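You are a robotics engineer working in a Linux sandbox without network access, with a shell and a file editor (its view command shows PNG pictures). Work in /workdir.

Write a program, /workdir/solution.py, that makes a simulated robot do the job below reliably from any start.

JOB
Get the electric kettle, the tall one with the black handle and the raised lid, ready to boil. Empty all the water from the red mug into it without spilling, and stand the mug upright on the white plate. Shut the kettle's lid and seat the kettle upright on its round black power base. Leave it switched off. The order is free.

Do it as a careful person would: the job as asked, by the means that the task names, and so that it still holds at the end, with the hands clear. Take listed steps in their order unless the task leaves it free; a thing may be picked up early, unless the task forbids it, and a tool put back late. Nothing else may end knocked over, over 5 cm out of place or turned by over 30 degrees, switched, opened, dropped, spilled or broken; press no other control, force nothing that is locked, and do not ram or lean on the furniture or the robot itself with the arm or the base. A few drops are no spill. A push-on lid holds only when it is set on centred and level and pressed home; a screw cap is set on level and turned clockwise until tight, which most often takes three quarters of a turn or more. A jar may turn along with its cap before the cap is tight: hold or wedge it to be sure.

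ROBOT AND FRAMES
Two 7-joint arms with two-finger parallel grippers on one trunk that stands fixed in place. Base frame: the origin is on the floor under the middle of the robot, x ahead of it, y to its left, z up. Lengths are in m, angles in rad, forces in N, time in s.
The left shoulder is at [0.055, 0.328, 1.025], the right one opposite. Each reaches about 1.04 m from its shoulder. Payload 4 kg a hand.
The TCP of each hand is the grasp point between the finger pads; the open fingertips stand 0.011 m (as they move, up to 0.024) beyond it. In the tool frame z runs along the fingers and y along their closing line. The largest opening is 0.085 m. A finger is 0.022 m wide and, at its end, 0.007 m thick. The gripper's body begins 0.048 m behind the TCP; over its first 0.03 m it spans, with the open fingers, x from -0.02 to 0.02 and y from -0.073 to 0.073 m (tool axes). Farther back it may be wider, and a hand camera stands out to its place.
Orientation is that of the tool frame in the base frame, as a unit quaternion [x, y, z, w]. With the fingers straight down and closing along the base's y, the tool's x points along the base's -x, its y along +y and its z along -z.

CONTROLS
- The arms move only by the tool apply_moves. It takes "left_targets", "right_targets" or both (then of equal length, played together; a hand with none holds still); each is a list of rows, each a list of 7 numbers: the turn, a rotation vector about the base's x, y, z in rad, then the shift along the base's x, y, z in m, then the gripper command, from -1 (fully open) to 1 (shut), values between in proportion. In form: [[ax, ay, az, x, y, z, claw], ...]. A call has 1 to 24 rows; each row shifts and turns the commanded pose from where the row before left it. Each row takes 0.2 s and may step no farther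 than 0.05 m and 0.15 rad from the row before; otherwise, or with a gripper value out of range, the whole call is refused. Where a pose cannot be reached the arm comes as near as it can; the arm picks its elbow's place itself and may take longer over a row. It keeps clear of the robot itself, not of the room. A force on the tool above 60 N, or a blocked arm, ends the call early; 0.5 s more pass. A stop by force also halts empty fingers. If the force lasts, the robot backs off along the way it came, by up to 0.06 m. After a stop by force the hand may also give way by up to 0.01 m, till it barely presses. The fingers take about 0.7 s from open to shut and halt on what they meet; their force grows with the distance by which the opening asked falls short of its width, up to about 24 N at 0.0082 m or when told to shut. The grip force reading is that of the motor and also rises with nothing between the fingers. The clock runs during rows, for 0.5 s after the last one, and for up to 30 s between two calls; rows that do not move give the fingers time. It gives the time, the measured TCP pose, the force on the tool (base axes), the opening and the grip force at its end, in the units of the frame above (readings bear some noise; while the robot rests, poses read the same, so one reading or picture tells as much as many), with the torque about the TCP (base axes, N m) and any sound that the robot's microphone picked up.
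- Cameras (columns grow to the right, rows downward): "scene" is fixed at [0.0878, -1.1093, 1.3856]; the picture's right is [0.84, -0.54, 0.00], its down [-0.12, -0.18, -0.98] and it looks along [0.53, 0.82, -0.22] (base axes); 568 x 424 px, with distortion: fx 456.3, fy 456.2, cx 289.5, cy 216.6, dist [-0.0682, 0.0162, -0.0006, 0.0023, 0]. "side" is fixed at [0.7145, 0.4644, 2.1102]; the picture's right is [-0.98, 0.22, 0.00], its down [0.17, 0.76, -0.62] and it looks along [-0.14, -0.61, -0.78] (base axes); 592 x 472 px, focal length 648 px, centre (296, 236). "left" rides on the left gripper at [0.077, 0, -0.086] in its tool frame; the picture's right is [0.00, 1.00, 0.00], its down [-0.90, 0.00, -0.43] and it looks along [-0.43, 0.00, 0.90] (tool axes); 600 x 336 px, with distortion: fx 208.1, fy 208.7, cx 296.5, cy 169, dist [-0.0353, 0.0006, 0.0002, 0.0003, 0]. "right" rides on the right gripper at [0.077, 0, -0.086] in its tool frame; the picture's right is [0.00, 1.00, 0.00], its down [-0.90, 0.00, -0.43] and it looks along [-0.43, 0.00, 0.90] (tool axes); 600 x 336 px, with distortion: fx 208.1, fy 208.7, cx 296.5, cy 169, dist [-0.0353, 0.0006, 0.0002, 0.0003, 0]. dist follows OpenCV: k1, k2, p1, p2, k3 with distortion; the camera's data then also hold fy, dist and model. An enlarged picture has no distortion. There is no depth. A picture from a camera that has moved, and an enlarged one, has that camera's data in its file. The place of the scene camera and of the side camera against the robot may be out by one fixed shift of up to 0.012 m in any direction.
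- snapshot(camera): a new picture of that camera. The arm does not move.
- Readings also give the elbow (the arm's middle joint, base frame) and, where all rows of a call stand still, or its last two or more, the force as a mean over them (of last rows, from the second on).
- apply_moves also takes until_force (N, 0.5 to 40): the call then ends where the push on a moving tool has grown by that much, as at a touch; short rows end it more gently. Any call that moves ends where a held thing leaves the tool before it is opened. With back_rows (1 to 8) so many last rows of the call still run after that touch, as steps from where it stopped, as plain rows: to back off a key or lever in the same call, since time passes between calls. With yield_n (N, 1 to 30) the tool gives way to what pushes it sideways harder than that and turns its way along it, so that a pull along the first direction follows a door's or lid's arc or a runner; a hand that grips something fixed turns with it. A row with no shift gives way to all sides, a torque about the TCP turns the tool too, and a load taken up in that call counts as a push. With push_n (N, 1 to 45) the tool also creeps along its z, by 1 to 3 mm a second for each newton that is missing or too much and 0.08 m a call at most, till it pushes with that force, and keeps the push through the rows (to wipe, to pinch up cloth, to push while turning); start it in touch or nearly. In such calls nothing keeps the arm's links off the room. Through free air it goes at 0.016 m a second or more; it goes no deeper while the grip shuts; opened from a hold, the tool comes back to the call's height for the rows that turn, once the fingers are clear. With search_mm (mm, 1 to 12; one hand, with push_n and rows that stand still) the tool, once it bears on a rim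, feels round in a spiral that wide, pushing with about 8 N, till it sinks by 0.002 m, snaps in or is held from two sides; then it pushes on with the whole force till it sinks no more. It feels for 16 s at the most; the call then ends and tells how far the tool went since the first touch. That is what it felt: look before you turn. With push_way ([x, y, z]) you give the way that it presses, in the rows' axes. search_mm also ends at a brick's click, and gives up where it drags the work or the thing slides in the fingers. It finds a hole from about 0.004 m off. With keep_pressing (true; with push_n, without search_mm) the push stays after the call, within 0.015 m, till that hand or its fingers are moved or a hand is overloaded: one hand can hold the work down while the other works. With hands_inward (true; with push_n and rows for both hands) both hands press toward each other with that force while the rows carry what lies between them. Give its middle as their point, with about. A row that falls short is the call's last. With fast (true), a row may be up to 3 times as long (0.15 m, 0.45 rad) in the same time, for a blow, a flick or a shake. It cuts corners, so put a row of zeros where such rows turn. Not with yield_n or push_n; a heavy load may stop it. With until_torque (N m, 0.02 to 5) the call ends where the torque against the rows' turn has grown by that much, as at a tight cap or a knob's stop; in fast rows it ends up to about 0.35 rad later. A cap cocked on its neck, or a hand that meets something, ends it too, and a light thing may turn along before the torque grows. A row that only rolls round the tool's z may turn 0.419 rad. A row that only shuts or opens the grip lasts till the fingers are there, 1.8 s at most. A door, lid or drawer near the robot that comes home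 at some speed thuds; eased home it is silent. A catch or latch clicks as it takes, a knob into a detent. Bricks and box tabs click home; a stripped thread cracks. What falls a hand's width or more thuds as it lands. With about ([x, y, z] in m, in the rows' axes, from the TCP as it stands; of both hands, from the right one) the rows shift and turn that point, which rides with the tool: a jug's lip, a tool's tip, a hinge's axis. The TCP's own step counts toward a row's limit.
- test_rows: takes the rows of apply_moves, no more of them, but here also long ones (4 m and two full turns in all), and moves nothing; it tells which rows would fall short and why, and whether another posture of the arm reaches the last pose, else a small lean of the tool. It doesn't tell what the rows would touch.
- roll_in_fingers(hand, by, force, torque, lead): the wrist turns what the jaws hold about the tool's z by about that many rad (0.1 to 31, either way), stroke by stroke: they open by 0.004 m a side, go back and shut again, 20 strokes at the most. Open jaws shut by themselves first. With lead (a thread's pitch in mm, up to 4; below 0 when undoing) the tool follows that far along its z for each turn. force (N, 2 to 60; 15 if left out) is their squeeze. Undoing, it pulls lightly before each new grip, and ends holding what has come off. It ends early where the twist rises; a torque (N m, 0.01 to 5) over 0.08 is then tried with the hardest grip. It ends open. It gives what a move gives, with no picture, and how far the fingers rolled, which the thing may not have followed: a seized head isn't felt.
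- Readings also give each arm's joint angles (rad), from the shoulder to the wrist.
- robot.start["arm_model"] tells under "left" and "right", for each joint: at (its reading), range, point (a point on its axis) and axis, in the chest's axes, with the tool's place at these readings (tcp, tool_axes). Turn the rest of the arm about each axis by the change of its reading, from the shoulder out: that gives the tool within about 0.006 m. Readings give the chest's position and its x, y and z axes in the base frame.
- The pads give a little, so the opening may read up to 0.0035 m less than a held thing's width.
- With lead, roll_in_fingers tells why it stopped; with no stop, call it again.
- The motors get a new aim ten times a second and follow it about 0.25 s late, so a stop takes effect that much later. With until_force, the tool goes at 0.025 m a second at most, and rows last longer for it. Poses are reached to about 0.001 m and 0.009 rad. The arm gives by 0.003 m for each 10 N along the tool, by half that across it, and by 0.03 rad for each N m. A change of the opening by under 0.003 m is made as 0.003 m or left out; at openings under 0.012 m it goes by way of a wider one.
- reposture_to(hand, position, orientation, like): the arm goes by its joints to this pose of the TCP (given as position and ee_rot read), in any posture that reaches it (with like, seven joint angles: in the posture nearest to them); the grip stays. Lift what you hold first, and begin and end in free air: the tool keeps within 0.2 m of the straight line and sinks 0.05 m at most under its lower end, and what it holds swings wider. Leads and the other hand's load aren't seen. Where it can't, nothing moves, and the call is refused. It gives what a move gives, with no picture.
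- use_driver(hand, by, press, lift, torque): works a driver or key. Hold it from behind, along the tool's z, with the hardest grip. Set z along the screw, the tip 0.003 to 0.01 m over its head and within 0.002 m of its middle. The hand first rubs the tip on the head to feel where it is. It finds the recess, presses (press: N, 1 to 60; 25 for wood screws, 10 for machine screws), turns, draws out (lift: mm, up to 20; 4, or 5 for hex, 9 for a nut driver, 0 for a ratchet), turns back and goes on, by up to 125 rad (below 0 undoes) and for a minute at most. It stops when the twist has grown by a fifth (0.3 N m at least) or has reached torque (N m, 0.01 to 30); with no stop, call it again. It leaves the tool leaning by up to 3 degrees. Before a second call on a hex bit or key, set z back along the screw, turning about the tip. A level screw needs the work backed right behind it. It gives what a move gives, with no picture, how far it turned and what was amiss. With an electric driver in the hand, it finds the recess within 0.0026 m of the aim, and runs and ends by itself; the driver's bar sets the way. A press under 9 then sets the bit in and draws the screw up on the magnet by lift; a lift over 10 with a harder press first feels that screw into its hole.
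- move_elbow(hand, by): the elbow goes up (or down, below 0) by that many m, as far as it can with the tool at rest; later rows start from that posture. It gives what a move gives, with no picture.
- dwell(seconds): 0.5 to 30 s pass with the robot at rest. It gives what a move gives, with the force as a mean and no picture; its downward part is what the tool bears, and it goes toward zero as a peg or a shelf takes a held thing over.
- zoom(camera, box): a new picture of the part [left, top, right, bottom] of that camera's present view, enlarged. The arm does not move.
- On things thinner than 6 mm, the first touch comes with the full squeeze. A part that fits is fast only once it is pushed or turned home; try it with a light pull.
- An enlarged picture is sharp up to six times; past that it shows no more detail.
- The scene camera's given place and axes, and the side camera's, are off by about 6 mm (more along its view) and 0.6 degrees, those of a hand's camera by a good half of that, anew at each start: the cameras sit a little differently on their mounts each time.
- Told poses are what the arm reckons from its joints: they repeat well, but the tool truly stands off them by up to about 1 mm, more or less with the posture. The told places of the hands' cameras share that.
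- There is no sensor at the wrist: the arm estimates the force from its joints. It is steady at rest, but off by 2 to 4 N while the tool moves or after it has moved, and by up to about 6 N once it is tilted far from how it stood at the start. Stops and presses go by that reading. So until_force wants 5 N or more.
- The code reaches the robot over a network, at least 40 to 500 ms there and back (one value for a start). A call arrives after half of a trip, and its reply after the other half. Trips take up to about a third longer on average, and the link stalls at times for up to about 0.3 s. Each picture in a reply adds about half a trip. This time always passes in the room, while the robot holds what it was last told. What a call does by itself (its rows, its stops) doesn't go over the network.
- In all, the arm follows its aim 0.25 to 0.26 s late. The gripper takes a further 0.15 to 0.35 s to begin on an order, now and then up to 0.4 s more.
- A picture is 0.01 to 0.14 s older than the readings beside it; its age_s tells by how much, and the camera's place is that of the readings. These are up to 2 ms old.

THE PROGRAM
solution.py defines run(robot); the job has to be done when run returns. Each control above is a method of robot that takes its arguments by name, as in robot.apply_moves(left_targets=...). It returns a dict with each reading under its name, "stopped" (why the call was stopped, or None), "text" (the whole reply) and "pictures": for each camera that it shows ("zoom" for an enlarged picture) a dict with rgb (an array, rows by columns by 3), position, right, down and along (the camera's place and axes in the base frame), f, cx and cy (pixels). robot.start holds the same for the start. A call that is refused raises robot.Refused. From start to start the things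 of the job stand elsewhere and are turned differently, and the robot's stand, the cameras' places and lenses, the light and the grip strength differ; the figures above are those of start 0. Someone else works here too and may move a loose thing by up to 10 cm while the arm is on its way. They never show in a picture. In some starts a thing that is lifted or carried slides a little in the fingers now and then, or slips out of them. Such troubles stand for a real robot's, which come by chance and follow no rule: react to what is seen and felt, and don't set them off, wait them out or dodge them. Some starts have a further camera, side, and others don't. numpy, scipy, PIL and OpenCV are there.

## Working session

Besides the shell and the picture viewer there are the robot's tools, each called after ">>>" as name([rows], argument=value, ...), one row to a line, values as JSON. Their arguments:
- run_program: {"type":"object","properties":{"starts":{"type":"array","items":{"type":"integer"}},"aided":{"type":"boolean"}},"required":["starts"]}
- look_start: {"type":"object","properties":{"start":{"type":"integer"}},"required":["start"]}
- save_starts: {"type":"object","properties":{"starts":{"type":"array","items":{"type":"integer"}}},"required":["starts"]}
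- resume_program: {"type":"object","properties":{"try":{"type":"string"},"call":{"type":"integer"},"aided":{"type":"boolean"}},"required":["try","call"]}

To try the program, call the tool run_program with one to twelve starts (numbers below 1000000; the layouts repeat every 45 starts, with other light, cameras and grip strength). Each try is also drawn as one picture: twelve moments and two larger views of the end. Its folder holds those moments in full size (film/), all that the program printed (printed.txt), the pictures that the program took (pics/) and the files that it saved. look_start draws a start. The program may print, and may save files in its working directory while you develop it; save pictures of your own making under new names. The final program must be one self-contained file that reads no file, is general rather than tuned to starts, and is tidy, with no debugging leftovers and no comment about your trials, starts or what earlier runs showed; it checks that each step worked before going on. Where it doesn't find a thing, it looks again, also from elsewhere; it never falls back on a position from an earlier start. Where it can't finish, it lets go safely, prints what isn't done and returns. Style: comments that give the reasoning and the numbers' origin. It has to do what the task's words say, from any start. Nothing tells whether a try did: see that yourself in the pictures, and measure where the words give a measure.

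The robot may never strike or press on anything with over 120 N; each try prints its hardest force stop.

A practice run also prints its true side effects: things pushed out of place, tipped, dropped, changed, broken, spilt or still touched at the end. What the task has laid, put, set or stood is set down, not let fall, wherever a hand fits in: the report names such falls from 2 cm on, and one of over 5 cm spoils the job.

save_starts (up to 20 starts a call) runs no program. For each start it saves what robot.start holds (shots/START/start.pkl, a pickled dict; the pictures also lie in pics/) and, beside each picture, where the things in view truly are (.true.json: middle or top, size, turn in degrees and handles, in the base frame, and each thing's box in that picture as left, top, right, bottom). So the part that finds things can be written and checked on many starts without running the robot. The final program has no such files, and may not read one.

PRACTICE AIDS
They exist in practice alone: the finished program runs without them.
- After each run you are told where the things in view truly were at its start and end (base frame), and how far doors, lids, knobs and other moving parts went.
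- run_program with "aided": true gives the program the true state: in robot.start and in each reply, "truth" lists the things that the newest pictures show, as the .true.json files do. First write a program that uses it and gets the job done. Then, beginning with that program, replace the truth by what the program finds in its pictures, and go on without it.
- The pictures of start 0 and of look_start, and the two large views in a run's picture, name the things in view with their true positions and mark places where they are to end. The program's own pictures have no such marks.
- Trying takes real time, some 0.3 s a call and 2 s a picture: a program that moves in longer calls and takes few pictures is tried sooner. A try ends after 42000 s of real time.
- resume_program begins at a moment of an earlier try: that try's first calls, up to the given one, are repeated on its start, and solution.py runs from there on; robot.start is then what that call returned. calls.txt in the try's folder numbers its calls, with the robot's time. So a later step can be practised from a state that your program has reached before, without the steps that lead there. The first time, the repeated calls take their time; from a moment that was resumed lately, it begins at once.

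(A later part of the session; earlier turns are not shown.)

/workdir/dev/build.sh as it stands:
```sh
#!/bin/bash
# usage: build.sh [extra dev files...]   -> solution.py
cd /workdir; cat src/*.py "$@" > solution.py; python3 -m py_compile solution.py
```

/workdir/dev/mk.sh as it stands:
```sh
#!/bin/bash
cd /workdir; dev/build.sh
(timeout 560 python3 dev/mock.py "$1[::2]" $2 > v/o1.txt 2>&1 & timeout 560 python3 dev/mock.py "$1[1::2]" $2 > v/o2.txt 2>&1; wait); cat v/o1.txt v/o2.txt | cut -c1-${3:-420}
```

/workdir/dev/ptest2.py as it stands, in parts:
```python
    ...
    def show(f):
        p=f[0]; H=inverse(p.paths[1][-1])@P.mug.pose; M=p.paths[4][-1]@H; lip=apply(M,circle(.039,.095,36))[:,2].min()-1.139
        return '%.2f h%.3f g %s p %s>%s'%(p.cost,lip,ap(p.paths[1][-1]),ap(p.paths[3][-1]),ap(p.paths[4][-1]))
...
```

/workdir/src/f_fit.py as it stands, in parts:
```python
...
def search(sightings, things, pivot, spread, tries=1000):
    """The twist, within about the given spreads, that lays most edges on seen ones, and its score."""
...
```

>>> run_program(starts=[0,1,2,4,5,7,10,13,20,27,30,36], aided=true)

```text
start 0: the program ran to its end; ended at 762 s after 705 calls; force stops 0; side effects: none; picture: runs/022_start0/film.png
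truly, at the start (base frame, m): mug middle [0.496, -0.259, 0.967], turned 126.0 degrees; electric kettle middle [0.629, -0.089, 1.031], turned -170.0 degrees; side plate middle [0.567, -0.514, 0.93], turned 83.0 degrees; kettle lid middle [0.61, -0.093, 1.195], turned to 81.9 degrees (shut 0.0, open 82.0); kettle base middle [0.828, -0.568, 0.931], turned -83.0 degrees; hob screw middle [0.59, 0.34, 0.928], turned -90.0 degrees; hob screw middle [0.586, 0.25, 0.923], turned -87.0 degrees; hob screw middle [0.612, 0.282, 0.923], turned 47.0 degrees; blanking cap middle [0.62, 0.47, 0.944], turned -90.0 degrees; gas union middle [0.62, 0.47, 0.935], turned -90.0 degrees; kettle switch middle [0.563, -0.101, 0.942], turned to -0.0 degrees (shut 0.0, open 14.0); insulating tape middle [0.6, 0.12, 0.929], turned -90.0 degrees; tool drawer middle [0.515, 0.319, 0.774], slid to 0.0 (shut 0.0, open 0.42); hob screw middle [0.704, 0.32, 0.932], turned -90.0 degrees; cross-head screwdriver middle [0.55, 0.68, 0.934], turned 86.0 degrees; screw dish middle [0.72, 0.32, 0.933], turned -90.0 degrees
truly, at the end (base frame, m): mug middle [0.55, -0.517, 0.974], turned -171.0 degrees; electric kettle middle [0.839, -0.526, 1.053], turned 70.0 degrees; side plate middle [0.567, -0.514, 0.93], turned 83.0 degrees; kettle lid middle [0.828, -0.56, 1.159], turned to -0.0 degrees (shut 0.0, open 82.0); kettle base middle [0.827, -0.567, 0.931], turned -83.0 degrees; pot holder middle [1.036, -0.468, 1.234], turned -90.0 degrees; kettle switch middle [0.862, -0.457, 0.968], turned to -0.0 degrees (shut 0.0, open 14.0); extension plug middle [1.027, -0.191, 1.253], turned -90.0 degrees; kettle cord middle [0.745, -0.314, 0.927]; blanking cap middle [0.62, 0.47, 0.944], turned -90.0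 degrees
truly, parts that move: kettle lid turns from 0 (shut) to 82 (open) degrees: 81.9 at the start, -0 to 81.9 on the way, -0 at the end; kettle switch turns from 0 (shut) to 14 (open) degrees: -0 at the start, -0 to -0 on the way, -0 at the end; tool drawer slides from 0 (shut) to 420 (open) mm: 0 at the start, 0 to 0 on the way, 0 at the end; extension switch turns from -10 (shut) to 10 (open) degrees: 10 at the start, 10 to 10 on the way, 10 at the end; microwave door turns from 0 (shut) to 95 (open) degrees: 0 at the start, 0 to 0 on the way, 0 at the end

start 1: the program ran to its end; ended at 826 s after 811 calls; force stops 0; side effects: mug tipped; spilled 5 ml or g; something was spilt; picture: runs/022_start1/film.png
truly, at the start (base frame, m): mug middle [0.465, -0.202, 0.967], turned -165.0 degrees; electric kettle middle [0.538, -0.034, 1.031], turned -167.0 degrees; side plate middle [0.511, -0.388, 0.93], turned -175.0 degrees; kettle lid middle [0.519, -0.039, 1.195], turned to 81.9 degrees (shut 0.0, open 82.0); kettle base middle [0.713, -0.412, 0.939], turned -131.0 degrees; hob screw middle [0.536, 0.3, 0.923], turned -87.0 degrees; hob screw middle [0.54, 0.39, 0.928], turned -90.0 degrees; hob screw middle [0.562, 0.332, 0.923], turned 47.0 degrees; insulating tape middle [0.55, 0.17, 0.929], turned -90.0 degrees; blanking cap middle [0.57, 0.52, 0.944], turned -90.0 degrees; gas union middle [0.57, 0.52, 0.935], turned -90.0 degrees; kettle cord middle [0.666, -0.298, 0.946]; hob screw middle [0.654, 0.37, 0.932], turned -90.0 degrees; kettle switch middle [0.472, -0.049, 0.942], turned to -0.0 degrees (shut 0.0, open 14.0); screw dish middle [0.67, 0.37, 0.933], turned -90.0 degrees; hob screw middle [0.68, 0.356, 0.932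], turned -90.0 degrees
truly, at the end (base frame, m): mug middle [0.473, -0.443, 0.966], turned 164.0 degrees; electric kettle middle [0.702, -0.398, 1.055], turned 135.0 degrees; side plate middle [0.511, -0.388, 0.93], turned -175.0 degrees; kettle lid middle [0.729, -0.427, 1.16], turned to -0.0 degrees (shut 0.0, open 82.0); kettle base middle [0.713, -0.412, 0.938], turned -130.0 degrees; kettle switch middle [0.649, -0.345, 0.973], turned to 0.0 degrees (shut 0.0, open 14.0); blanking cap middle [0.57, 0.52, 0.944], turned -90.0 degrees
truly, parts that move: kettle lid turns from 0 (shut) to 82 (open) degrees: 81.9 at the start, -0 to 81.9 on the way, -0 at the end; kettle switch turns from 0 (shut) to 14 (open) degrees: -0 at the start, -0 to -0 on the way, 0 at the end; tool drawer slides from 0 (shut) to 420 (open) mm: 0 at the start, 0 to 0 on the way, 0 at the end; microwave door turns from 0 (shut) to 95 (open) degrees: 0 at the start, 0 to 0 on the way, 0 at the end; extension switch turns from -10 (shut) to 10 (open) degrees: 10 at the start, 10 to 10 on the way, 10 at the end

start 2: the program ran to its end; ended at 778 s after 634 calls; force stops 0; side effects: spilled 4 ml or g; something was spilt; picture: runs/022_start2/film.png
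truly, at the start (base frame, m): mug middle [0.543, -0.176, 0.967], turned -28.0 degrees; electric kettle middle [0.538, 0.02, 1.031], turned 153.0 degrees; side plate middle [0.563, -0.471, 0.93], turned -21.0 degrees; kettle lid middle [0.521, 0.028, 1.195], turned to 81.9 degrees (shut 0.0, open 82.0); kettle base middle [0.68, -0.615, 0.931], turned 130.0 degrees; hob screw middle [0.586, 0.3, 0.923], turned -87.0 degrees; hob screw middle [0.59, 0.39, 0.928], turned -90.0 degrees; hob screw middle [0.612, 0.332, 0.923], turned 47.0 degrees; insulating tape middle [0.6, 0.17, 0.929], turned -90.0 degrees; kettle switch middle [0.479, 0.051, 0.942], turned to -0.0 degrees (shut 0.0, open 14.0); blanking cap middle [0.62, 0.52, 0.944], turned -90.0 degrees; gas union middle [0.62, 0.52, 0.935], turned -90.0 degrees; tool drawer middle [0.515, 0.369, 0.774], slid to 0.0 (shut 0.0, open 0.42); hob screw middle [0.704, 0.37, 0.932], turned -90.0 degrees; screw dish middle [0.72, 0.37, 0.933], turned -90.0 degrees; cooker knob middle [0.725, 0.2, 0.931], turned 178.0 degrees
truly, at the end (base frame, m): mug middle [0.566, -0.488, 0.974], turned -80.0 degrees; electric kettle middle [0.612, -0.095, 1.031], turned 143.0 degrees; side plate middle [0.563, -0.471, 0.93], turned -21.0 degrees; kettle lid middle [0.634, -0.113, 1.139], turned to -0.0 degrees (shut 0.0, open 82.0); kettle base middle [0.68, -0.615, 0.931], turned 130.0 degrees; kettle switch middle [0.558, -0.055, 0.942], turned to 0.0 degrees (shut 0.0, open 14.0)
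truly, parts that move: kettle lid turns from 0 (shut) to 82 (open) degrees: 81.9 at the start, -0 to 81.9 on the way, -0 at the end; kettle switch turns from 0 (shut) to 14 (open) degrees: -0 at the start, -0 to -0 on the way, 0 at the end; tool drawer slides from 0 (shut) to 420 (open) mm: 0 at the start, 0 to 0 on the way, 0 at the end; microwave door turns from 0 (shut) to 95 (open) degrees: 0 at the start, 0 to 0 on the way, 0 at the end; extension switch turns from -10 (shut) to 10 (open) degrees: 10 at the start, 10 to 10 on the way, 10 at the end

start 4: the program ran to its end; ended at 368 s after 434 calls; force stops 0; side effects: none; picture: runs/022_start4/film.png
truly, at the start (base frame, m): mug middle [0.572, -0.25, 0.967], turned -84.0 degrees; electric kettle middle [0.579, -0.048, 1.031], turned 23.0 degrees; side plate middle [0.569, -0.555, 0.93], turned 84.0 degrees; kettle lid middle [0.596, -0.04, 1.195], turned to 81.9 degrees (shut 0.0, open 82.0); kettle base middle [0.793, -0.346, 0.932], turned 169.0 degrees; hob screw middle [0.586, 0.25, 0.923], turned -87.0 degrees; hob screw middle [0.612, 0.282, 0.923], turned 47.0 degrees; blanking cap middle [0.62, 0.47, 0.944], turned -90.0 degrees; gas union middle [0.62, 0.47, 0.935], turned -90.0 degrees; insulating tape middle [0.6, 0.12, 0.929], turned -90.0 degrees; tool drawer middle [0.515, 0.319, 0.774], slid to 0.0 (shut 0.0, open 0.42); hob screw middle [0.704, 0.32, 0.932], turned -90.0 degrees; cross-head screwdriver middle [0.55, 0.68, 0.934], turned 86.0 degrees; screw dish middle [0.72, 0.32, 0.933], turned -90.0 degrees; hob screw middle [0.724, 0.335, 0.927], turned 48.0 degrees; hob screw middle [0.73, 0.306, 0.932], turned -90.0 degrees
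truly, at the end (base frame, m): mug middle [0.552, -0.557, 0.974], turned -171.0 degrees; electric kettle middle [0.794, -0.311, 1.047], turned 81.0 degrees; side plate middle [0.569, -0.555, 0.93], turned 84.0 degrees; kettle lid middle [0.79, -0.339, 1.155], turned to -0.0 degrees (shut 0.0, open 82.0); kettle base middle [0.793, -0.346, 0.931], turned 169.0 degrees; blanking cap middle [0.62, 0.47, 0.944], turned -90.0 degrees
truly, parts that move: kettle lid turns from 0 (shut) to 82 (open) degrees: 81.9 at the start, -0 to 81.9 on the way, -0 at the end; tool drawer slides from 0 (shut) to 420 (open) mm: 0 at the start, 0 to 0 on the way, 0 at the end; microwave door turns from 0 (shut) to 95 (open) degrees: 0 at the start, 0 to 0 on the way, 0 at the end; kettle switch turns from 0 (shut) to 14 (open) degrees: -0 at the start, -0 to -0 on the way, 0 at the end; extension switch turns from -10 (shut) to 10 (open) degrees: 10 at the start, 10 to 10 on the way, 10 at the end

start 5: the program ran to its end; ended at 448 s after 418 calls; force stops 0; side effects: kettle tipped; spilled 782 ml or g; kettle was dropped, not set down; something was spilt; picture: runs/022_start5/film.png
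truly, at the start (base frame, m): mug middle [0.619, -0.161, 0.967], turned -86.0 degrees; electric kettle middle [0.615, 0.065, 1.031], turned 80.0 degrees; side plate middle [0.636, -0.393, 0.93], turned -76.0 degrees; kettle lid middle [0.618, 0.084, 1.195], turned to 81.9 degrees (shut 0.0, open 82.0); kettle base middle [0.939, -0.388, 0.931], turned 7.0 degrees; hob screw middle [0.686, 0.35, 0.923], turned -87.0 degrees; kettle switch middle [0.627, 0.131, 0.942], turned to -0.0 degrees (shut 0.0, open 14.0); hob screw middle [0.69, 0.44, 0.928], turned -90.0 degrees; hob screw middle [0.712, 0.382, 0.923], turned 47.0 degrees; insulating tape middle [0.7, 0.22, 0.929], turned -90.0 degrees; tool drawer middle [0.615, 0.419, 0.774], slid to 0.0 (shut 0.0, open 0.42)
truly, at the end (base frame, m): mug middle [0.622, -0.401, 0.974], turned -151.0 degrees; electric kettle middle [0.775, -0.117, 0.973], turned -120.0 degrees; side plate middle [0.636, -0.393, 0.93], turned -76.0 degrees; kettle lid middle [0.882, -0.148, 0.983], turned to 0.0 degrees (shut 0.0, open 82.0); kettle base middle [0.939, -0.388, 0.931], turned 7.0 degrees
truly, parts that move: kettle lid turns from 0 (shut) to 82 (open) degrees: 81.9 at the start, -0 to 81.9 on the way, 0 at the end; kettle switch turns from 0 (shut) to 14 (open) degrees: -0 at the start, -0 to -0 on the way, -0 at the end; tool drawer slides from 0 (shut) to 420 (open) mm: 0 at the start, 0 to 0 on the way, 0 at the end; microwave door turns from 0 (shut) to 95 (open) degrees: 0 at the start, 0 to 0 on the way, 0 at the end

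start 7: the program ran to its end; ended at 541 s after 553 calls; force stops 0; side effects: spilled 4 ml or g; something was spilt; picture: runs/022_start7/film.png
truly, at the start (base frame, m): mug middle [0.452, -0.404, 0.967], turned -141.0 degrees; electric kettle middle [0.594, -0.093, 1.031], turned 73.0 degrees; side plate middle [0.524, -0.624, 0.93], turned 178.0 degrees; kettle lid middle [0.599, -0.074, 1.195], turned to 81.9 degrees (shut 0.0, open 82.0); kettle base middle [0.733, -0.362, 0.944], turned 87.0 degrees; hob screw middle [0.54, 0.29, 0.928], turned -90.0 degrees; blanking cap middle [0.57, 0.42, 0.944], turned -90.0 degrees; gas union middle [0.57, 0.42, 0.935], turned -90.0 degrees; hob screw middle [0.536, 0.2, 0.923], turned -87.0 degrees; hob screw middle [0.562, 0.232, 0.923], turned 47.0 degrees; cross-head screwdriver middle [0.5, 0.63, 0.934], turned 86.0 degrees; hob screw middle [0.654, 0.27, 0.932], turned -90.0 degrees; screw dish middle [0.67, 0.27, 0.933], turned -90.0 degrees; hob screw middle [0.674, 0.285, 0.927], turned 48.0 degrees; detail brush middle [0.64, 0.465, 0.928], turned -114.0 degrees; kettle cord middle [0.688, -0.282, 0.939]
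truly, at the end (base frame, m): mug middle [0.506, -0.624, 0.974], turned 179.0 degrees; electric kettle middle [0.748, -0.344, 1.063], turned 85.0 degrees; side plate middle [0.524, -0.624, 0.93], turned 178.0 degrees; kettle lid middle [0.753, -0.38, 1.168], turned to -0.0 degrees (shut 0.0, open 82.0); kettle base middle [0.734, -0.36, 0.939], turned 87.0 degrees; blanking cap middle [0.57, 0.42, 0.944], turned -90.0 degrees; gas union middle [0.57, 0.42, 0.935], turned -90.0 degrees
truly, parts that move: kettle lid turns from 0 (shut) to 82 (open) degrees: 81.9 at the start, -0 to 81.9 on the way, -0 at the end; tool drawer slides from 0 (shut) to 420 (open) mm: 0 at the start, 0 to 0 on the way, 0 at the end; kettle switch turns from 0 (shut) to 14 (open) degrees: 0 at the start, 0 to 0 on the way, 0 at the end; extension switch turns from -10 (shut) to 10 (open) degrees: 10 at the start, 10 to 10 on the way, 10 at the end; microwave door turns from 0 (shut) to 95 (open) degrees: 0 at the start, 0 to 0 on the way, 0 at the end

start 10: the program ran to its end; ended at 483 s after 487 calls; force stops 0; side effects: none; picture: runs/022_start10/film.png
truly, at the start (base frame, m): mug middle [0.52, -0.185, 0.967], turned 25.0 degrees; electric kettle middle [0.631, -0.018, 1.031], turned 14.0 degrees; side plate middle [0.552, -0.497, 0.93], turned -91.0 degrees; kettle lid middle [0.65, -0.013, 1.195], turned to 81.9 degrees (shut 0.0, open 82.0); kettle base middle [0.788, -0.521, 0.931], turned -150.0 degrees; hob screw middle [0.586, 0.3, 0.923], turned -87.0 degrees; hob screw middle [0.59, 0.39, 0.928], turned -90.0 degrees; hob screw middle [0.612, 0.332, 0.923], turned 47.0 degrees; insulating tape middle [0.6, 0.17, 0.929], turned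 -90.0 degrees; tool drawer middle [0.515, 0.369, 0.774], slid to 0.0 (shut 0.0, open 0.42); hob screw middle [0.704, 0.37, 0.932], turned -90.0 degrees; screw dish middle [0.72, 0.37, 0.933], turned -90.0 degrees; hob screw middle [0.724, 0.385, 0.927], turned 48.0 degrees; cooker knob middle [0.725, 0.2, 0.931], turned 178.0 degrees; cooker knob middle [0.75, 0.28, 0.931], turned -115.0 degrees; cross-head screwdriver middle [0.55, 0.73, 0.934], turned 86.0 degrees
truly, at the end (base frame, m): mug middle [0.54, -0.5, 0.974], turned -173.0 degrees; electric kettle middle [0.537, 0.091, 1.038], turned 157.0 degrees; side plate middle [0.552, -0.497, 0.93], turned -91.0 degrees; kettle lid middle [0.551, 0.066, 1.146], turned to -0.0 degrees (shut 0.0, open 82.0); kettle base middle [0.788, -0.521, 0.931], turned -150.0 degrees; hob screw middle [0.586, 0.3, 0.923], turned -87.0 degrees
truly, parts that move: kettle lid turns from 0 (shut) to 82 (open) degrees: 81.9 at the start, -0 to 81.9 on the way, -0 at the end; tool drawer slides from 0 (shut) to 420 (open) mm: 0 at the start, 0 to 0 on the way, 0 at the end; microwave door turns from 0 (shut) to 95 (open) degrees: 0 at the start, 0 to 0 on the way, 0 at the end; kettle switch turns from 0 (shut) to 14 (open) degrees: -0 at the start, -0 to -0 on the way, 0 at the end; extension switch turns from -10 (shut) to 10 (open) degrees: 10 at the start, 10 to 10 on the way, 10 at the end

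start 13: the program ran to its end; ended at 559 s after 529 calls; force stops 0; side effects: spilled 7 ml or g; something was spilt; picture: runs/022_start13/film.png
truly, at the start (base frame, m): mug middle [0.53, -0.262, 0.967], turned -95.0 degrees; electric kettle middle [0.552, -0.035, 1.031], turned -94.0 degrees; side plate middle [0.514, -0.522, 0.93], turned -161.0 degrees; kettle lid middle [0.551, -0.055, 1.195], turned to 81.9 degrees (shut 0.0, open 82.0); kettle base middle [0.711, -0.387, 0.937], turned 100.0 degrees; hob screw middle [0.54, 0.34, 0.928], turned -90.0 degrees; hob screw middle [0.536, 0.25, 0.923], turned -87.0 degrees; hob screw middle [0.562, 0.282, 0.923], turned 47.0 degrees; blanking cap middle [0.57, 0.47, 0.944], turned -90.0 degrees; gas union middle [0.57, 0.47, 0.935], turned -90.0 degrees; insulating tape middle [0.55, 0.12, 0.929], turned -90.0 degrees; kettle switch middle [0.547, -0.102, 0.942], turned to -0.0 degrees (shut 0.0, open 14.0); screw dish middle [0.67, 0.32, 0.933], turned -90.0 degrees; hob screw middle [0.674, 0.335, 0.927], turned 48.0 degrees; hob screw middle [0.68, 0.306, 0.932], turned -90.0 degrees; tool drawer middle [0.465, 0.319, 0.774], slid to 0.0 (shut 0.0, open 0.42)
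truly, at the end (base frame, m): mug middle [0.531, -0.271, 0.967], turned -35.0 degrees; electric kettle middle [0.52, -0.02, 1.031], turned -174.0 degrees; side plate middle [0.514, -0.522, 0.93], turned -161.0 degrees; kettle lid middle [0.5, -0.023, 1.195], turned to 81.8 degrees (shut 0.0, open 82.0); kettle base middle [0.711, -0.387, 0.937], turned 100.0 degrees; kettle cord middle [0.743, -0.242, 0.929]; kettle switch middle [0.453, -0.027, 0.942], turned to 0.0 degrees (shut 0.0, open 14.0); kettle plug middle [0.946, -0.34, 0.966], turned -94.0 degrees; extension switch middle [0.931, -0.463, 0.956], turned to 10.0 degrees (shut -10.0, open 10.0); extension strip middle [0.938, -0.365, 0.937], turned -94.0 degrees; blanking cap middle [0.57, 0.47, 0.944], turned -90.0 degrees; steel lid middle [0.885, -0.105, 1.063], turned -90.0 degrees; gas union middle [0.57, 0.47, 0.935], turned -90.0 degrees
truly, parts that move: kettle lid turns from 0 (shut) to 82 (open) degrees: 81.9 at the start, 81.8 to 81.9 on the way, 81.8 at the end; kettle switch turns from 0 (shut) to 14 (open) degrees: -0 at the start, -0 to -0 on the way, 0 at the end; tool drawer slides from 0 (shut) to 420 (open) mm: 0 at the start, 0 to 0 on the way, 0 at the end; microwave door turns from 0 (shut) to 95 (open) degrees: 0 at the start, 0 to 0 on the way, 0 at the end; extension switch turns from -10 (shut) to 10 (open) degrees: 10 at the start, 10 to 10 on the way, 10 at the end

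start 20: the program ran to its end; ended at 289 s after 369 calls; force stops 0; side effects: none; picture: runs/022_start20/film.png
truly, at the start (base frame, m): mug middle [0.568, -0.279, 0.967], turned 70.0 degrees; electric kettle middle [0.58, 0.011, 1.031], turned -7.0 degrees; side plate middle [0.579, -0.531, 0.93], turned 87.0 degrees; kettle lid middle [0.599, 0.009, 1.195], turned to 81.9 degrees (shut 0.0, open 82.0); kettle base middle [0.774, -0.38, 0.935], turned 108.0 degrees; hob screw middle [0.586, 0.3, 0.923], turned -87.0 degrees; hob screw middle [0.59, 0.39, 0.928], turned -90.0 degrees; hob screw middle [0.612, 0.332, 0.923], turned 47.0 degrees; insulating tape middle [0.6, 0.17, 0.929], turned -90.0 degrees; tool drawer middle [0.515, 0.369, 0.774], slid to 0.0 (shut 0.0, open 0.42); hob screw middle [0.704, 0.37, 0.932], turned -90.0 degrees; screw dish middle [0.72, 0.37, 0.933], turned -90.0 degrees; cooker knob middle [0.725, 0.2, 0.931], turned 178.0 degrees; cooker knob middle [0.75, 0.28, 0.931], turned -115.0 degrees; cross-head screwdriver middle [0.55, 0.73, 0.934], turned 86.0 degrees
truly, at the end (base frame, m): mug middle [0.595, -0.519, 0.974], turned 31.0 degrees; electric kettle middle [0.766, -0.414, 1.047], turned -103.0 degrees; side plate middle [0.579, -0.531, 0.93], turned 87.0 degrees; kettle lid middle [0.773, -0.386, 1.155], turned to -0.0 degrees (shut 0.0, open 82.0); kettle base middle [0.776, -0.38, 0.932], turned 106.0 degrees; microwave door middle [0.625, -0.863, 1.11], turned to 0.0 degrees (shut 0.0, open 95.0)
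truly, parts that move: kettle lid turns from 0 (shut) to 82 (open) degrees: 81.9 at the start, -0 to 81.9 on the way, -0 at the end; tool drawer slides from 0 (shut) to 420 (open) mm: 0 at the start, 0 to 0 on the way, 0 at the end; microwave door turns from 0 (shut) to 95 (open) degrees: 0 at the start, 0 to 0 on the way, 0 at the end; kettle switch turns from 0 (shut) to 14 (open) degrees: -0 at the start, -0 to -0 on the way, 0 at the end; extension switch turns from -10 (shut) to 10 (open) degrees: 10 at the start, 10 to 10 on the way, 10 at the end

start 27: the program ran to its end; ended at 406 s after 413 calls; force stops 0; side effects: spilled 4 ml or g; something was spilt; picture: runs/022_start27/film.png
truly, at the start (base frame, m): mug middle [0.485, -0.198, 0.967], turned 102.0 degrees; electric kettle middle [0.588, 0.015, 1.031], turned 172.0 degrees; side plate middle [0.515, -0.518, 0.93], turned 91.0 degrees; kettle lid middle [0.569, 0.018, 1.195], turned to 81.9 degrees (shut 0.0, open 82.0); kettle base middle [0.72, -0.473, 0.931], turned 2.0 degrees; hob screw middle [0.536, 0.3, 0.923], turned -87.0 degrees; hob screw middle [0.54, 0.39, 0.928], turned -90.0 degrees; hob screw middle [0.562, 0.332, 0.923], turned 47.0 degrees; insulating tape middle [0.55, 0.17, 0.929], turned -90.0 degrees; hob screw middle [0.654, 0.37, 0.932], turned -90.0 degrees; screw dish middle [0.67, 0.37, 0.933], turned -90.0 degrees; kettle cord middle [0.671, -0.308, 0.927]; hob screw middle [0.68, 0.356, 0.932], turned -90.0 degrees; hob screw middle [0.674, 0.385, 0.927], turned 48.0 degrees; tool drawer middle [0.465, 0.369, 0.774], slid to 0.0 (shut 0.0, open 0.42); cooker knob middle [0.675, 0.2, 0.931], turned 178.0 degrees
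truly, at the end (base frame, m): mug middle [0.518, -0.532, 0.974], turned -81.0 degrees; electric kettle middle [0.725, -0.438, 1.047], turned 78.0 degrees; side plate middle [0.515, -0.518, 0.93], turned 91.0 degrees; kettle lid middle [0.718, -0.466, 1.155], turned to -0.0 degrees (shut 0.0, open 82.0); kettle base middle [0.72, -0.473, 0.931], turned 2.0 degrees; microwave door middle [0.575, -0.863, 1.11], turned to 0.0 degrees (shut 0.0, open 95.0); hob screw middle [0.562, 0.332, 0.923], turned 47.0 degrees; blanking cap middle [0.57, 0.52, 0.944], turned -90.0 degrees
truly, parts that move: kettle lid turns from 0 (shut) to 82 (open) degrees: 81.9 at the start, -0 to 81.9 on the way, -0 at the end; tool drawer slides from 0 (shut) to 420 (open) mm: 0 at the start, 0 to 0 on the way, 0 at the end; microwave door turns from 0 (shut) to 95 (open) degrees: 0 at the start, 0 to 0 on the way, 0 at the end; kettle switch turns from 0 (shut) to 14 (open) degrees: -0 at the start, -0 to -0 on the way, 0 at the end; extension switch turns from -10 (shut) to 10 (open) degrees: 10 at the start, 10 to 10 on the way, 10 at the end; microwave level dial turns from 0 (shut) to 180 (open) degrees: 180 at the start, 180 to 180 on the way, 180 at the end; microwave time dial turns from 0 (shut) to 300 (open) degrees: 0 at the start, 0 to 0 on the way, 0 at the end

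start 30: the program ran to its end; ended at 558 s after 589 calls; force stops 0; side effects: spilled 4 ml or g; kettle base was pushed out of place; something was spilt; picture: runs/022_start30/film.png
truly, at the start (base frame, m): mug middle [0.673, -0.142, 0.967], turned -99.0 degrees; electric kettle middle [0.675, 0.06, 1.031], turned -10.0 degrees; side plate middle [0.638, -0.405, 0.93], turned 18.0 degrees; kettle lid middle [0.694, 0.057, 1.195], turned to 81.9 degrees (shut 0.0, open 82.0); kettle base middle [0.885, -0.441, 0.932], turned 148.0 degrees; hob screw middle [0.686, 0.35, 0.923], turned -87.0 degrees; insulating tape middle [0.7, 0.22, 0.929], turned -90.0 degrees; tool drawer middle [0.615, 0.419, 0.774], slid to 0.0 (shut 0.0, open 0.42)
truly, at the end (base frame, m): mug middle [0.646, -0.39, 0.974], turned 62.0 degrees; electric kettle middle [0.674, -0.099, 1.033], turned 134.0 degrees; side plate middle [0.638, -0.405, 0.93], turned 18.0 degrees; kettle lid middle [0.688, -0.122, 1.142], turned to -0.0 degrees (shut 0.0, open 82.0); kettle base middle [0.885, -0.375, 0.933], turned 156.0 degrees; kettle switch middle [0.632, -0.05, 0.943], turned to -0.0 degrees (shut 0.0, open 14.0)
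truly, parts that move: kettle lid turns from 0 (shut) to 82 (open) degrees: 81.9 at the start, -0 to 81.9 on the way, -0 at the end; tool drawer slides from 0 (shut) to 420 (open) mm: 0 at the start, 0 to 0 on the way, 0 at the end; microwave door turns from 0 (shut) to 95 (open) degrees: 0 at the start, 0 to 0 on the way, 0 at the end; kettle switch turns from 0 (shut) to 14 (open) degrees: -0 at the start, -0 to -0 on the way, -0 at the end; extension switch turns from -10 (shut) to 10 (open) degrees: 10 at the start, 10 to 10 on the way, 10 at the end

start 36: the program ran to its end; ended at 406 s after 393 calls; force stops 0; side effects: kettle tipped; spilled 664 ml or g; kettle base was pushed out of place; kettle cord was pushed out of place; kettle was dropped, not set down; something was spilt; picture: runs/022_start36/film.png
truly, at the start (base frame, m): mug middle [0.653, -0.181, 0.967], turned 131.0 degrees; electric kettle middle [0.638, 0.042, 1.031], turned -120.0 degrees; side plate middle [0.682, -0.476, 0.93], turned 82.0 degrees; kettle lid middle [0.629, 0.025, 1.195], turned to 81.9 degrees (shut 0.0, open 82.0); kettle base middle [0.825, -0.451, 0.943], turned 118.0 degrees; hob screw middle [0.686, 0.35, 0.923], turned -87.0 degrees; hob screw middle [0.69, 0.44, 0.928], turned -90.0 degrees; hob screw middle [0.712, 0.382, 0.923], turned 47.0 degrees; insulating tape middle [0.7, 0.22, 0.929], turned -90.0 degrees; kettle switch middle [0.604, -0.016, 0.942], turned to -0.0 degrees (shut 0.0, open 14.0); tool drawer middle [0.615, 0.419, 0.774], slid to 0.0 (shut 0.0, open 0.42)
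truly, at the end (base frame, m): mug middle [0.676, -0.463, 0.974], turned 113.0 degrees; electric kettle middle [0.665, 0.159, 0.975], turned 148.0 degrees; side plate middle [0.683, -0.478, 0.93], turned 84.0 degrees; kettle lid middle [0.741, 0.238, 0.994], turned to -0.0 degrees (shut 0.0, open 82.0); kettle base middle [0.801, -0.301, 0.931], turned 82.0 degrees; kettle switch middle [0.57, 0.114, 0.939], turned to 0.0 degrees (shut 0.0, open 14.0)
truly, parts that move: kettle lid turns from 0 (shut) to 82 (open) degrees: 81.9 at the start, -0 to 81.9 on the way, -0 at the end; kettle switch turns from 0 (shut) to 14 (open) degrees: -0 at the start, -0 to -0 on the way, 0 at the end; tool drawer slides from 0 (shut) to 420 (open) mm: 0 at the start, 0 to 0 on the way, 0 at the end; microwave door turns from 0 (shut) to 95 (open) degrees: 0 at the start, 0 to 0 on the way, 0 at the end; extension switch turns from -10 (shut) to 10 (open) degrees: 10 at the start, 10 to 10 on the way, 10 at the end
```

```bash
cd /workdir; cat runs/022_start4/out.txt | cut -c1-150
```

```text
    5 [2/0] find
   24 [41/31]    trusted ['scene', 'right', 'left', 'side']
   24 [41/31]    identify mug ok a0.83/496 e(-0 1 0) y-84/-84 t0/0 old  2.3s #4
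   24 [41/31]    identify kettle ok a0.80/2860 e(-1 0 1) y24/23 t0/0 old  5.1s #5
   24 [41/31]    identify plate ok a0.97/836 e(-0 2 -0) t0/0 old  0.3s #6
   24 [41/31]    identify power base ok a0.68/1340 e(-1 1 -0) t1/0 old  0.5s #7
   24 [41/31] empty_mug
   24 [44/34]    look mug ok a0.84/272 e(-1 1 0) y-84/-84 t0/0  0.4s #8
   24 [48/38]    look kettle ok a0.80/1513 e(-1 1 0) y24/23 t0/0  1.0s #9
   24 [52/42]    look plate ok a0.97/476 e(-0 2 -0) t0/0  0.2s #10
   24 [56/46]    look power base ok a0.66/766 e(-1 1 -0) t1/0  0.3s #11
   24 [56/46] swivel mug 
   24 [56/46] begin 
   24 [56/46]    plan right cost 0.4 az -84 pitch 89
   59 [63/49]    look mug ok a0.81/275 e(-0 1 0) y-83/-84 t0/0  0.3s #12
   59 [67/53]    look kettle ok a0.78/1604 e(-0 0 1) y24/23 t0/0  0.9s #13
   63 [71/56]    look mug ok a0.80/284 e(-0 1 0) y-83/-84 t0/0  1.1s #14
   67 [75/59]    look mug ok a0.76/278 e(-0 1 0) y-83/-84 t0/0  0.3s #15
   76 [78/59] release right F [-0. -1. -0.] gap 0.0771
   77 [82/62]    look mug ok a0.70/284 e(-0 1 0) y-50/-50 t0/0  0.3s #16
   84 [89/65]    look mug ok a0.73/335 e(-0 1 0) y-50/-50 t0/0  0.4s #17
   84 [89/65] begin 
   84 [89/65]    plan right cost 1.2 az 50 pitch 35
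   95 [95/68]    look mug ok a0.74/274 e(-0 1 0) y-50/-50 t0/0  0.2s #18
   95 [99/72]    look kettle ok a0.79/1696 e(-1 0 0) y24/23 t0/0  0.9s #19
  100 [102/74]    look mug ok a0.76/254 e(-0 1 0) y-50/-50 t0/0  0.9s #20
  103 [105/76]    look mug ok a0.75/238 e(-0 1 0) y-50/-50 t0/0  0.3s #21
  107 [107/76] lift right F [2. 1. 1.] gap 0.0141
  109 [110/78]    look mug ok a0.75/195 e(-0 1 -1) y-44/-45 t11/11  HELD gap0.0123 F[ 1.  1. -6.] 0.3s #22
  111 [114/81]    look mug ok a0.78/233 e(0 1 -0) y-42/-42 t2/2  HELD gap0.0123 F[ 3.  2. -6.] 0.3s #23
  111 [114/81] convey right  kettle F [ 3.  2. -6.] gap 0.0123
  116 [119/84]    look mug ok a0.76/321 e(-0 2 -1) y-42/-42 t1/1  HELD gap0.0123 F[ 1.  2. -6.] 0.4s #24
  116 [123/88]    look kettle ok a0.74/983 e(-1 0 0) y24/23 t0/0  0.6s #25
  120 [127/91]    look mug ok a0.81/308 e(0 2 -1) y-59/-59 t1/1  HELD gap0.0123 F[ 2.  2. -6.] 0.4s #26
  120 [131/95]    look kettle ok a0.75/1027 e(-1 0 0) y24/23 t0/0  0.7s #27
  123 [135/98]    look mug ok a0.80/290 e(-0 1 -0) y-60/-61 t0/0  HELD gap0.0123 F[ 1.  2. -5.] 0.4s #28
  123 [139/102]    look kettle ok a0.76/1082 e(-1 0 0) y24/23 t0/0  0.6s #29
  123 [139/102]    end pose: tilt 112 yaw -59 [ 0.015 -0.084  0.307] q [ 1.6 -0.3  1.3  2.  -0.8  0.1  1.1]
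  132 [145/106]    look mug ok a0.72/335 e(0 1 0) y-48/-48 t56/56  HELD gap0.0123 F[-2.  0. -6.] 0.5s #30
  139 [151/110]    look mug ok a0.68/279 e(0 -0 1) y56/55 t112/112  HELD gap0.0120 F[-2.  0. -4.] 0.4s #31
  141 [156/114]    look mug ok a0.68/280 e(-0 0 1) y56/56 t112/112  HELD gap0.0120 F[-3.  1. -4.] 0.5s #32
  149 [158/114] place_mug
  149 [158/114] convey right  plate F [ 0.  1. -4.] gap 0.0123
  151 [163/117]    look mug ok a0.79/291 e(-0 1 0) y-60/-60 t0/0  HELD gap0.0123 F[ 1.  1. -4.] 0.4s #33
  151 [166/120]    look plate ok a0.97/301 e(-0 2 -0) t0/0  0.2s #34
  156 [171/124]    look mug ok a0.66/348 e(0 0 -0) y-115/-115 t1/1  HELD gap0.0123 F[-1.  2. -4.] 0.5s #35
  156 [175/128]    look plate ok a0.95/381 e(-0 1 -0) t0/0  0.3s #36
  165 [181/132]    look mug ok a0.68/384 e(-1 1 -0) y-171/-171 t1/1  HELD gap0.0123 F[-4.  1. -3.] 0.4s #37
  165 [185/136]    look plate ok a0.93/275 e(-0 2 -0) t0/0  0.2s #38
  165 [185/136]    end pose: tilt 0 yaw -169 [-0.    -0.     0.006] q [ 0.6  0.6  0.6  2.1 -1.8 -0.9  0.6]
  165 [185/136] set_down right  F [-4.  1. -3.] gap 0.0123
  168 [190/140]    look mug ok a0.67/383 e(-1 1 -1) y-170/-171 t0/0  HELD gap0.0123 F[-4.  0. -4.] 0.4s #39
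  171 [191/140] release right F [-3. -0. -1.] gap 0.012
  172 [196/144]    look mug ok a0.69/349 e(-1 1 -1) y-170/-171 t0/0  0.3s #40
  181 [200/144] stands_on mug plate  
  181 [204/148]    look mug ok a0.70/360 e(-0 2 -1) y-171/-171 t0/0  0.4s #41
  181 [208/152]    look plate ok a0.96/388 e(-0 1 -0) t0/0  0.2s #42
  181 [208/152]    on seat [ 0.001  0.001 -0.   ] tilt 0.3 True
  181 [208/152] shut_lid
  181 [211/155]    look kettle ok a0.78/1243 e(-1 0 0) y24/23 t0/0  0.7s #43
  181 [215/159]    look mug ok a0.70/359 e(-0 2 -1) y-171/-171 t0/0  0.4s #44
  181 [218/162]    lid True 81.9 #45
  181 [218/162] begin 
  181 [218/162]    plan left cost 1.1 az -60 pitch 40
  205 [226/166]    look mug ok a0.67/420 e(-0 1 -1) y-171/-171 t0/0  0.4s #46
  205 [230/170]    look kettle ok a0.82/1244 e(-1 0 0) y24/23 t0/0  0.7s #47
  208 [235/174]    look kettle ok a0.80/1031 e(-1 -0 0) y24/23 t0/0  0.5s #48
  215 [240/177]    lid False 3.0 #49
  215 [240/177] begin 
  215 [240/177]    plan right cost 0.2 az 45 pitch 65
  226 [248/180]    look mug ok a0.69/332 e(-0 2 -1) y-171/-171 t0/0  0.3s #50
  226 [252/184]    look kettle ok a0.66/1451 e(-1 0 0) y24/23 t0/0  0.8s #51
  229 [257/188]    look kettle ok a0.66/1436 e(-1 0 0) y24/23 t0/0  0.8s #52
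  236 [262/188]     > appl heard: click
  240 [268/192]    lid False -0.0 #53
  240 [268/192] seat_kettle
  240 [268/192] stands_on kettle power base  
  240 [272/196]    look kettle ok a0.68/1452 e(-1 0 0) y24/23 t0/0  0.8s #54
  240 [276/200]    look power base ok a0.63/766 e(-1 1 -0) t1/0  0.3s #55
  240 [276/200]    on seat [-0.243  0.284 -0.012] tilt 0.5 False
  240 [279/203]    look mug ok a0.69/332 e(-0 2 -1) y-171/-171 t0/0  0.3s #56
  240 [283/207]    look kettle ok a0.68/1451 e(-1 0 0) y24/23 t0/0  0.8s #57
  240 [287/211]    look plate ok a0.94/345 e(-0 1 -0) t0/0  0.3s #58
  240 [291/215]    look power base ok a0.63/766 e(-1 1 -0) t1/0  0.3s #59
  240 [291/215] swivel kettle 
  240 [291/215] begin 
  240 [291/215]    plan left cost 1.8 az -70 pitch 50
  255 [300/218]    look mug ok a0.61/298 e(-0 2 -1) y-171/-171 t0/0  0.3s #60
  255 [304/222]    look kettle ok a0.71/1566 e(-1 -0 0) y23/23 t0/0  0.8s #61
  260 [309/226]    look kettle ok a0.68/1301 e(-1 -0 0) y24/23 t0/0  2.6s #62
  265 [314/230]    look kettle ok a0.69/1118 e(-1 -0 0) y23/23 t0/0  0.7s #63
  274 [317/230] release left F [6. 3. 1.] gap 0.0261
  276 [322/234]    look kettle ok a0.69/1191 e(0 0 0) y82/82 t0/0  0.7s #64
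  283 [330/238]    look kettle ok a0.66/1382 e(0 0 0) y82/82 t0/0  0.7s #65
  283 [330/238] begin 
  283 [330/238]    plan right cost 0.0 az -12 pitch 40
  298 [339/242]    look mug ok a0.69/452 e(-0 2 -1) y-171/-171 t0/0  0.4s #66
  298 [343/246]    look kettle ok a0.69/1470 e(0 1 0) y82/82 t0/0  0.8s #67
  302 [348/250]    look kettle ok a0.71/1522 e(0 1 0) y82/82 t0/0  3.1s #68
  308 [353/254]    look kettle ok a0.69/1289 e(0 1 0) y82/82 t0/0  0.7s #69
  313 [355/254] lift right F [-4. -3. -1.] gap 0.0255
  316 [360/258]    look kettle ok a0.68/1118 e(-0 0 -1) y79/79 t8/8  HELD gap0.0300 F[ -2.  -1. -17.] 0.6s #70
  320 [365/262]    look kettle ok a0.69/1118 e(-0 0 0) y79/79 t8/8  HELD gap0.0303 F[ -1.   0. -18.] 0.8s #71
  320 [365/262] convey right  power base F [ -1.   0. -18.] gap 0.0303
  322 [371/266]    look kettle ok a0.71/1133 e(-1 -0 1) y79/79 t8/8  HELD gap0.0303 F[ -2.   0. -18.] 0.8s #72
  322 [375/270]    look power base ok a0.64/705 e(-2 1 -1) t1/0  0.3s #73
  328 [380/274]    look kettle ok a0.71/1025 e(-1 1 1) y80/80 t8/8  HELD gap0.0303 F[ -2.   0. -17.] 0.7s #74
  328 [384/278]    look power base ok a0.58/522 e(-2 1 -1) t1/0  0.3s #75
  334 [389/282]    look kettle ok a0.70/981 e(-1 1 -0) y80/80 t8/8  HELD gap0.0309 F[ -1.  -1. -18.] 0.5s #76
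  334 [393/286]    look power base ok a0.54/410 e(-2 0 -3) t1/0  0.3s #77
  334 [393/286]    end pose: tilt 8 yaw 84 [-0.    -0.001  0.026] q [ 0.3  0.6  0.1  1.1  0.4  0.7 -0.6]
  334 [393/286] set_down right  F [ -1.  -1. -18.] gap 0.0309
  337 [398/290]    look kettle ok a0.69/985 e(-1 1 0) y80/80 t8/8  HELD gap0.0309 F[ -2.   0. -16.] 0.7s #78
  346 [400/290] release right F [ -4.   0. -11.] gap 0.0261
  348 [405/294]    look kettle ok a0.70/995 e(-0 0 0) y81/81 t1/1  0.9s #79
  356 [409/294] stands_on kettle power base  
  356 [413/298]    look kettle ok a0.67/1561 e(-1 0 1) y81/81 t1/1  0.8s #80
  356 [417/302]    look power base ok a0.50/311 e(-1 -0 -3) t4/0  0.3s #81
  356 [417/302]    on seat [-0.004  0.003  0.001] tilt 1.7 True
  365 [418/302] place_mug
  365 [418/302] stands_on mug plate  
  365 [422/306]    look mug ok a0.71/436 e(-1 1 -0) y-171/-171 t0/0  0.4s #82
  365 [426/310]    look plate ok a0.97/416 e(-1 1 -0) t0/0  0.3s #83
  365 [426/310]    on seat [ 0.001  0.    -0.   ] tilt 0.3 True
  365 [426/310] seat_kettle
  365 [426/310] stands_on kettle power base  
  365 [430/314]    look kettle ok a0.71/1559 e(-1 -0 1) y81/81 t1/1  0.8s #84
  365 [434/318]    look power base ok a0.52/377 e(-1 0 -4) t4/0  0.4s #85
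  365 [434/318]    on seat [-0.004  0.002  0.002] tilt 1.7 True
Done: mug emptied and on the plate, lid shut, kettle on its base.
  365 [434/318] end
```

```bash
cd /workdir; for s in 0 1 2 4 5 7 10 13 20 27 30 36; do d=runs/022_start$s; python3 - <<E
import os,glob,time
d='$d'; f=sorted(glob.glob(d+'/pics/*.png')); t=[os.path.getmtime(x) for x in f]
g=lambda x: time.strftime('%H:%M:%S',time.gmtime(x))
print(d,len(f),g(min(t)),g(max(t)),g(os.path.getmtime(d+'/out.txt')),g(os.path.getmtime(d+'/film.png')))
E
done; du -sh runs; df -h /workdir | tail -1; grep -h "RETRY\|Not done\|REFUSED\|Traceback\|Error" runs/022_start*/out.txt | sed 's/^ *[0-9]* \[[0-9/]*\]//' | sed 's/\[.*//' | sort | uniq -c | sort -rn
```

```text
runs/022_start0 525 00:00:00 00:00:00 14:49:42 00:00:00
runs/022_start1 627 00:00:00 00:00:00 14:58:47 00:00:00
runs/022_start2 426 00:00:00 00:00:00 14:56:42 00:00:00
runs/022_start4 322 00:00:00 00:00:00 14:27:48 00:00:00
runs/022_start5 312 00:00:00 00:00:00 15:13:15 00:00:00
runs/022_start7 436 00:00:00 00:00:00 14:44:09 00:00:00
runs/022_start10 359 00:00:00 00:00:00 14:41:47 00:00:00
runs/022_start13 412 00:00:00 00:00:00 17:31:32 00:00:00
runs/022_start20 288 00:00:00 00:00:00 14:26:53 00:00:00
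runs/022_start27 318 00:00:00 00:00:00 14:31:17 00:00:00
runs/022_start30 423 00:00:00 00:00:00 14:41:04 00:00:00
runs/022_start36 262 00:00:00 00:00:00 14:53:37 00:00:00
2.0G	runs
/dev/vda        252G  3.8G   78G   5% /
     16  RETRY stopped in row 5 (right hand): the arm was blocked; the commanded pose is now the measured one 
     15      REFUSED reposture_to it found no way there; nothing moved
     12  RETRY the plate has moved 
     12  RETRY the kettle is not seen in the hand 
      8  RETRY no way found to carry it on 
      3  RETRY the mug does not stand well on the plate 
      3  RETRY the arm fell short 
      3  RETRY stopped in row 4 (right hand): the arm was blocked; the commanded pose is now the measured one 
      2 Not done: seat kettle (the kettle was not found).
      2  RETRY the mug has slid in the fingers 
      2  RETRY the kettle has slid in the fingers 
      2  RETRY the kettle does not stand well on the power base 
      2  RETRY stopped in row 9 (right hand): the arm was blocked; the commanded pose is now the measured one 
      2  RETRY stopped in row 15 (right hand): the arm was blocked; the commanded pose is now the measured one 
      1 Not done: seat kettle (the kettle is not seen in the hand).
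      1 Not done: seat kettle (stopped in row 5 (right hand): the arm was blocked; the commanded pose is now the measured one).
      1 Not done: seat kettle (stopped in row 4 (right hand): the arm was blocked; the commanded pose is now the measured one).
      1 Not done: seat kettle (no way found to carry it on).
      1 Not done: place mug, shut lid, seat kettle (the plate has moved).
      1 Not done: place mug (the mug was not found).
      1  RETRY the mug is not to be seen 
      1  RETRY the kettle met nothing to stand on 
      1  RETRY the kettle is not to be seen 
      1  RETRY the kettle has moved 
      1  RETRY stopped in row 6 (right hand): the arm was blocked; the commanded pose is now the measured one 
      1  RETRY stopped in row 23 (right hand): the arm was blocked; the commanded pose is now the measured one 
      1  RETRY stopped in row 22 (right hand): the arm was blocked; the commanded pose is now the measured one 
      1  RETRY stopped in row 19 (right hand): the arm was blocked; the commanded pose is now the measured one 
      1  RETRY stopped in row 11 (right hand): the held thing left the tool; the commanded pose is now the measured one 
```

```bash
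cd /workdir; cat > dev/show.py <<'E'
import sys,re,glob
# usage: show.py RUN [from_time] [to_time] [all]
f=glob.glob(f'/workdir/runs/{sys.argv[1]}/out.txt')[0]; a=float(sys.argv[2]) if len(sys.argv)>2 else 0; b=float(sys.argv[3]) if len(sys.argv)>3 else 1e9; mode=sys.argv[4] if len(sys.argv)>4 else ''
for l in open(f):
    l=l.rstrip(); m=re.match(r' *(\d+) \[',l)
    if m and not a<=int(m.group(1))<=b: continue
    e=re.search(r'e\((\S+) (\S+) (\S+)\)',l)
    if mode!='all' and e and ' ok ' in l and max(abs(float(x)) for x in e.groups())<4 and not ('HELD' in l and mode=='held'): continue
    if mode!='all' and re.search(r'\] (begin|stands_on|find|convey)',l): continue
    l=re.sub(r' +',' ',l).replace('; the commanded pose is now the measured one','').replace('look ','').replace('HELD ','').replace('stopped in row','row'); l=re.sub(r' \d+\.\ds',"",l)
    print(l[:140])
E
python3 dev/show.py 022_start13 0 330 held
```

```text
 40 [41/32] trusted ['scene', 'right', 'left', 'side']
 40 [41/32] empty_mug
 40 [57/48] swivel kettle
 40 [57/48] plan left cost 2.4 az -0 pitch 40
 133 [83/64] release left F [-2. -5. 4.] gap 0.026
 146 [96/72] swivel mug
 146 [96/72] plan right cost 0.5 az -95 pitch 89
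 190 [120/85] release right F [-3. -1. 4.] gap 0.0771
 201 [132/92] plan right cost 1.6 az 50 pitch 35
 238 [156/108] lift right F [1. 0. 0.] gap 0.0144
 240 [161/112] mug ok a0.79/348 e(-0 1 0) y-45/-45 t11/11 gap0.0125 F[ 2. 1. -5.] #28
 244 [166/116] mug ok a0.79/377 e(-1 -0 -0) y-42/-42 t3/3 gap0.0125 F[ 1. -0. -5.] #29
 252 [172/120] mug ok a0.77/445 e(-0 -0 -0) y-42/-42 t0/0 gap0.0125 F[ 2. 0. -4.] #30
 261 [181/128] mug ok a0.77/442 e(1 1 -0) y-14/-15 t6/6 gap0.0120 F[ 2. 0. -4.] #32
 269 [190/136] mug ok a0.77/442 e(1 1 0) y-15/-15 t0/1 gap0.0120 F[ 2. -0. -4.] #34
 269 [194/140] end pose: tilt 112 yaw -14 [ 0.049 -0.07 0.322] q [-0.1 0.6 0.1 1.3 -1.4 1.4 1.7]
 281 [200/144] mug ok a0.78/376 e(1 1 -0) y1/1 t55/55 gap0.0120 F[ 2. -0. -4.] #36
 291 [206/148] mug ok a0.78/261 e(1 -0 1) y60/60 t112/112 gap0.0120 F[ 1. -2. -4.] #37
 295 [211/152] mug ok a0.78/263 e(1 -0 -0) y59/60 t112/112 gap0.0120 F[ 1. -2. -3.] #38
 305 [213/152] place_mug
 307 [219/156] mug ok a0.77/441 e(1 0 -0) y-15/-15 t1/1 gap0.0120 F[ 3. 1. -3.] #39
 318 [228/163] mug ok a0.80/379 e(0 -0 -1) y-92/-92 t1/1 gap0.0120 F[-0. -2. -3.] #41
Not done: place mug, shut lid, seat kettle (the plate has moved).
```

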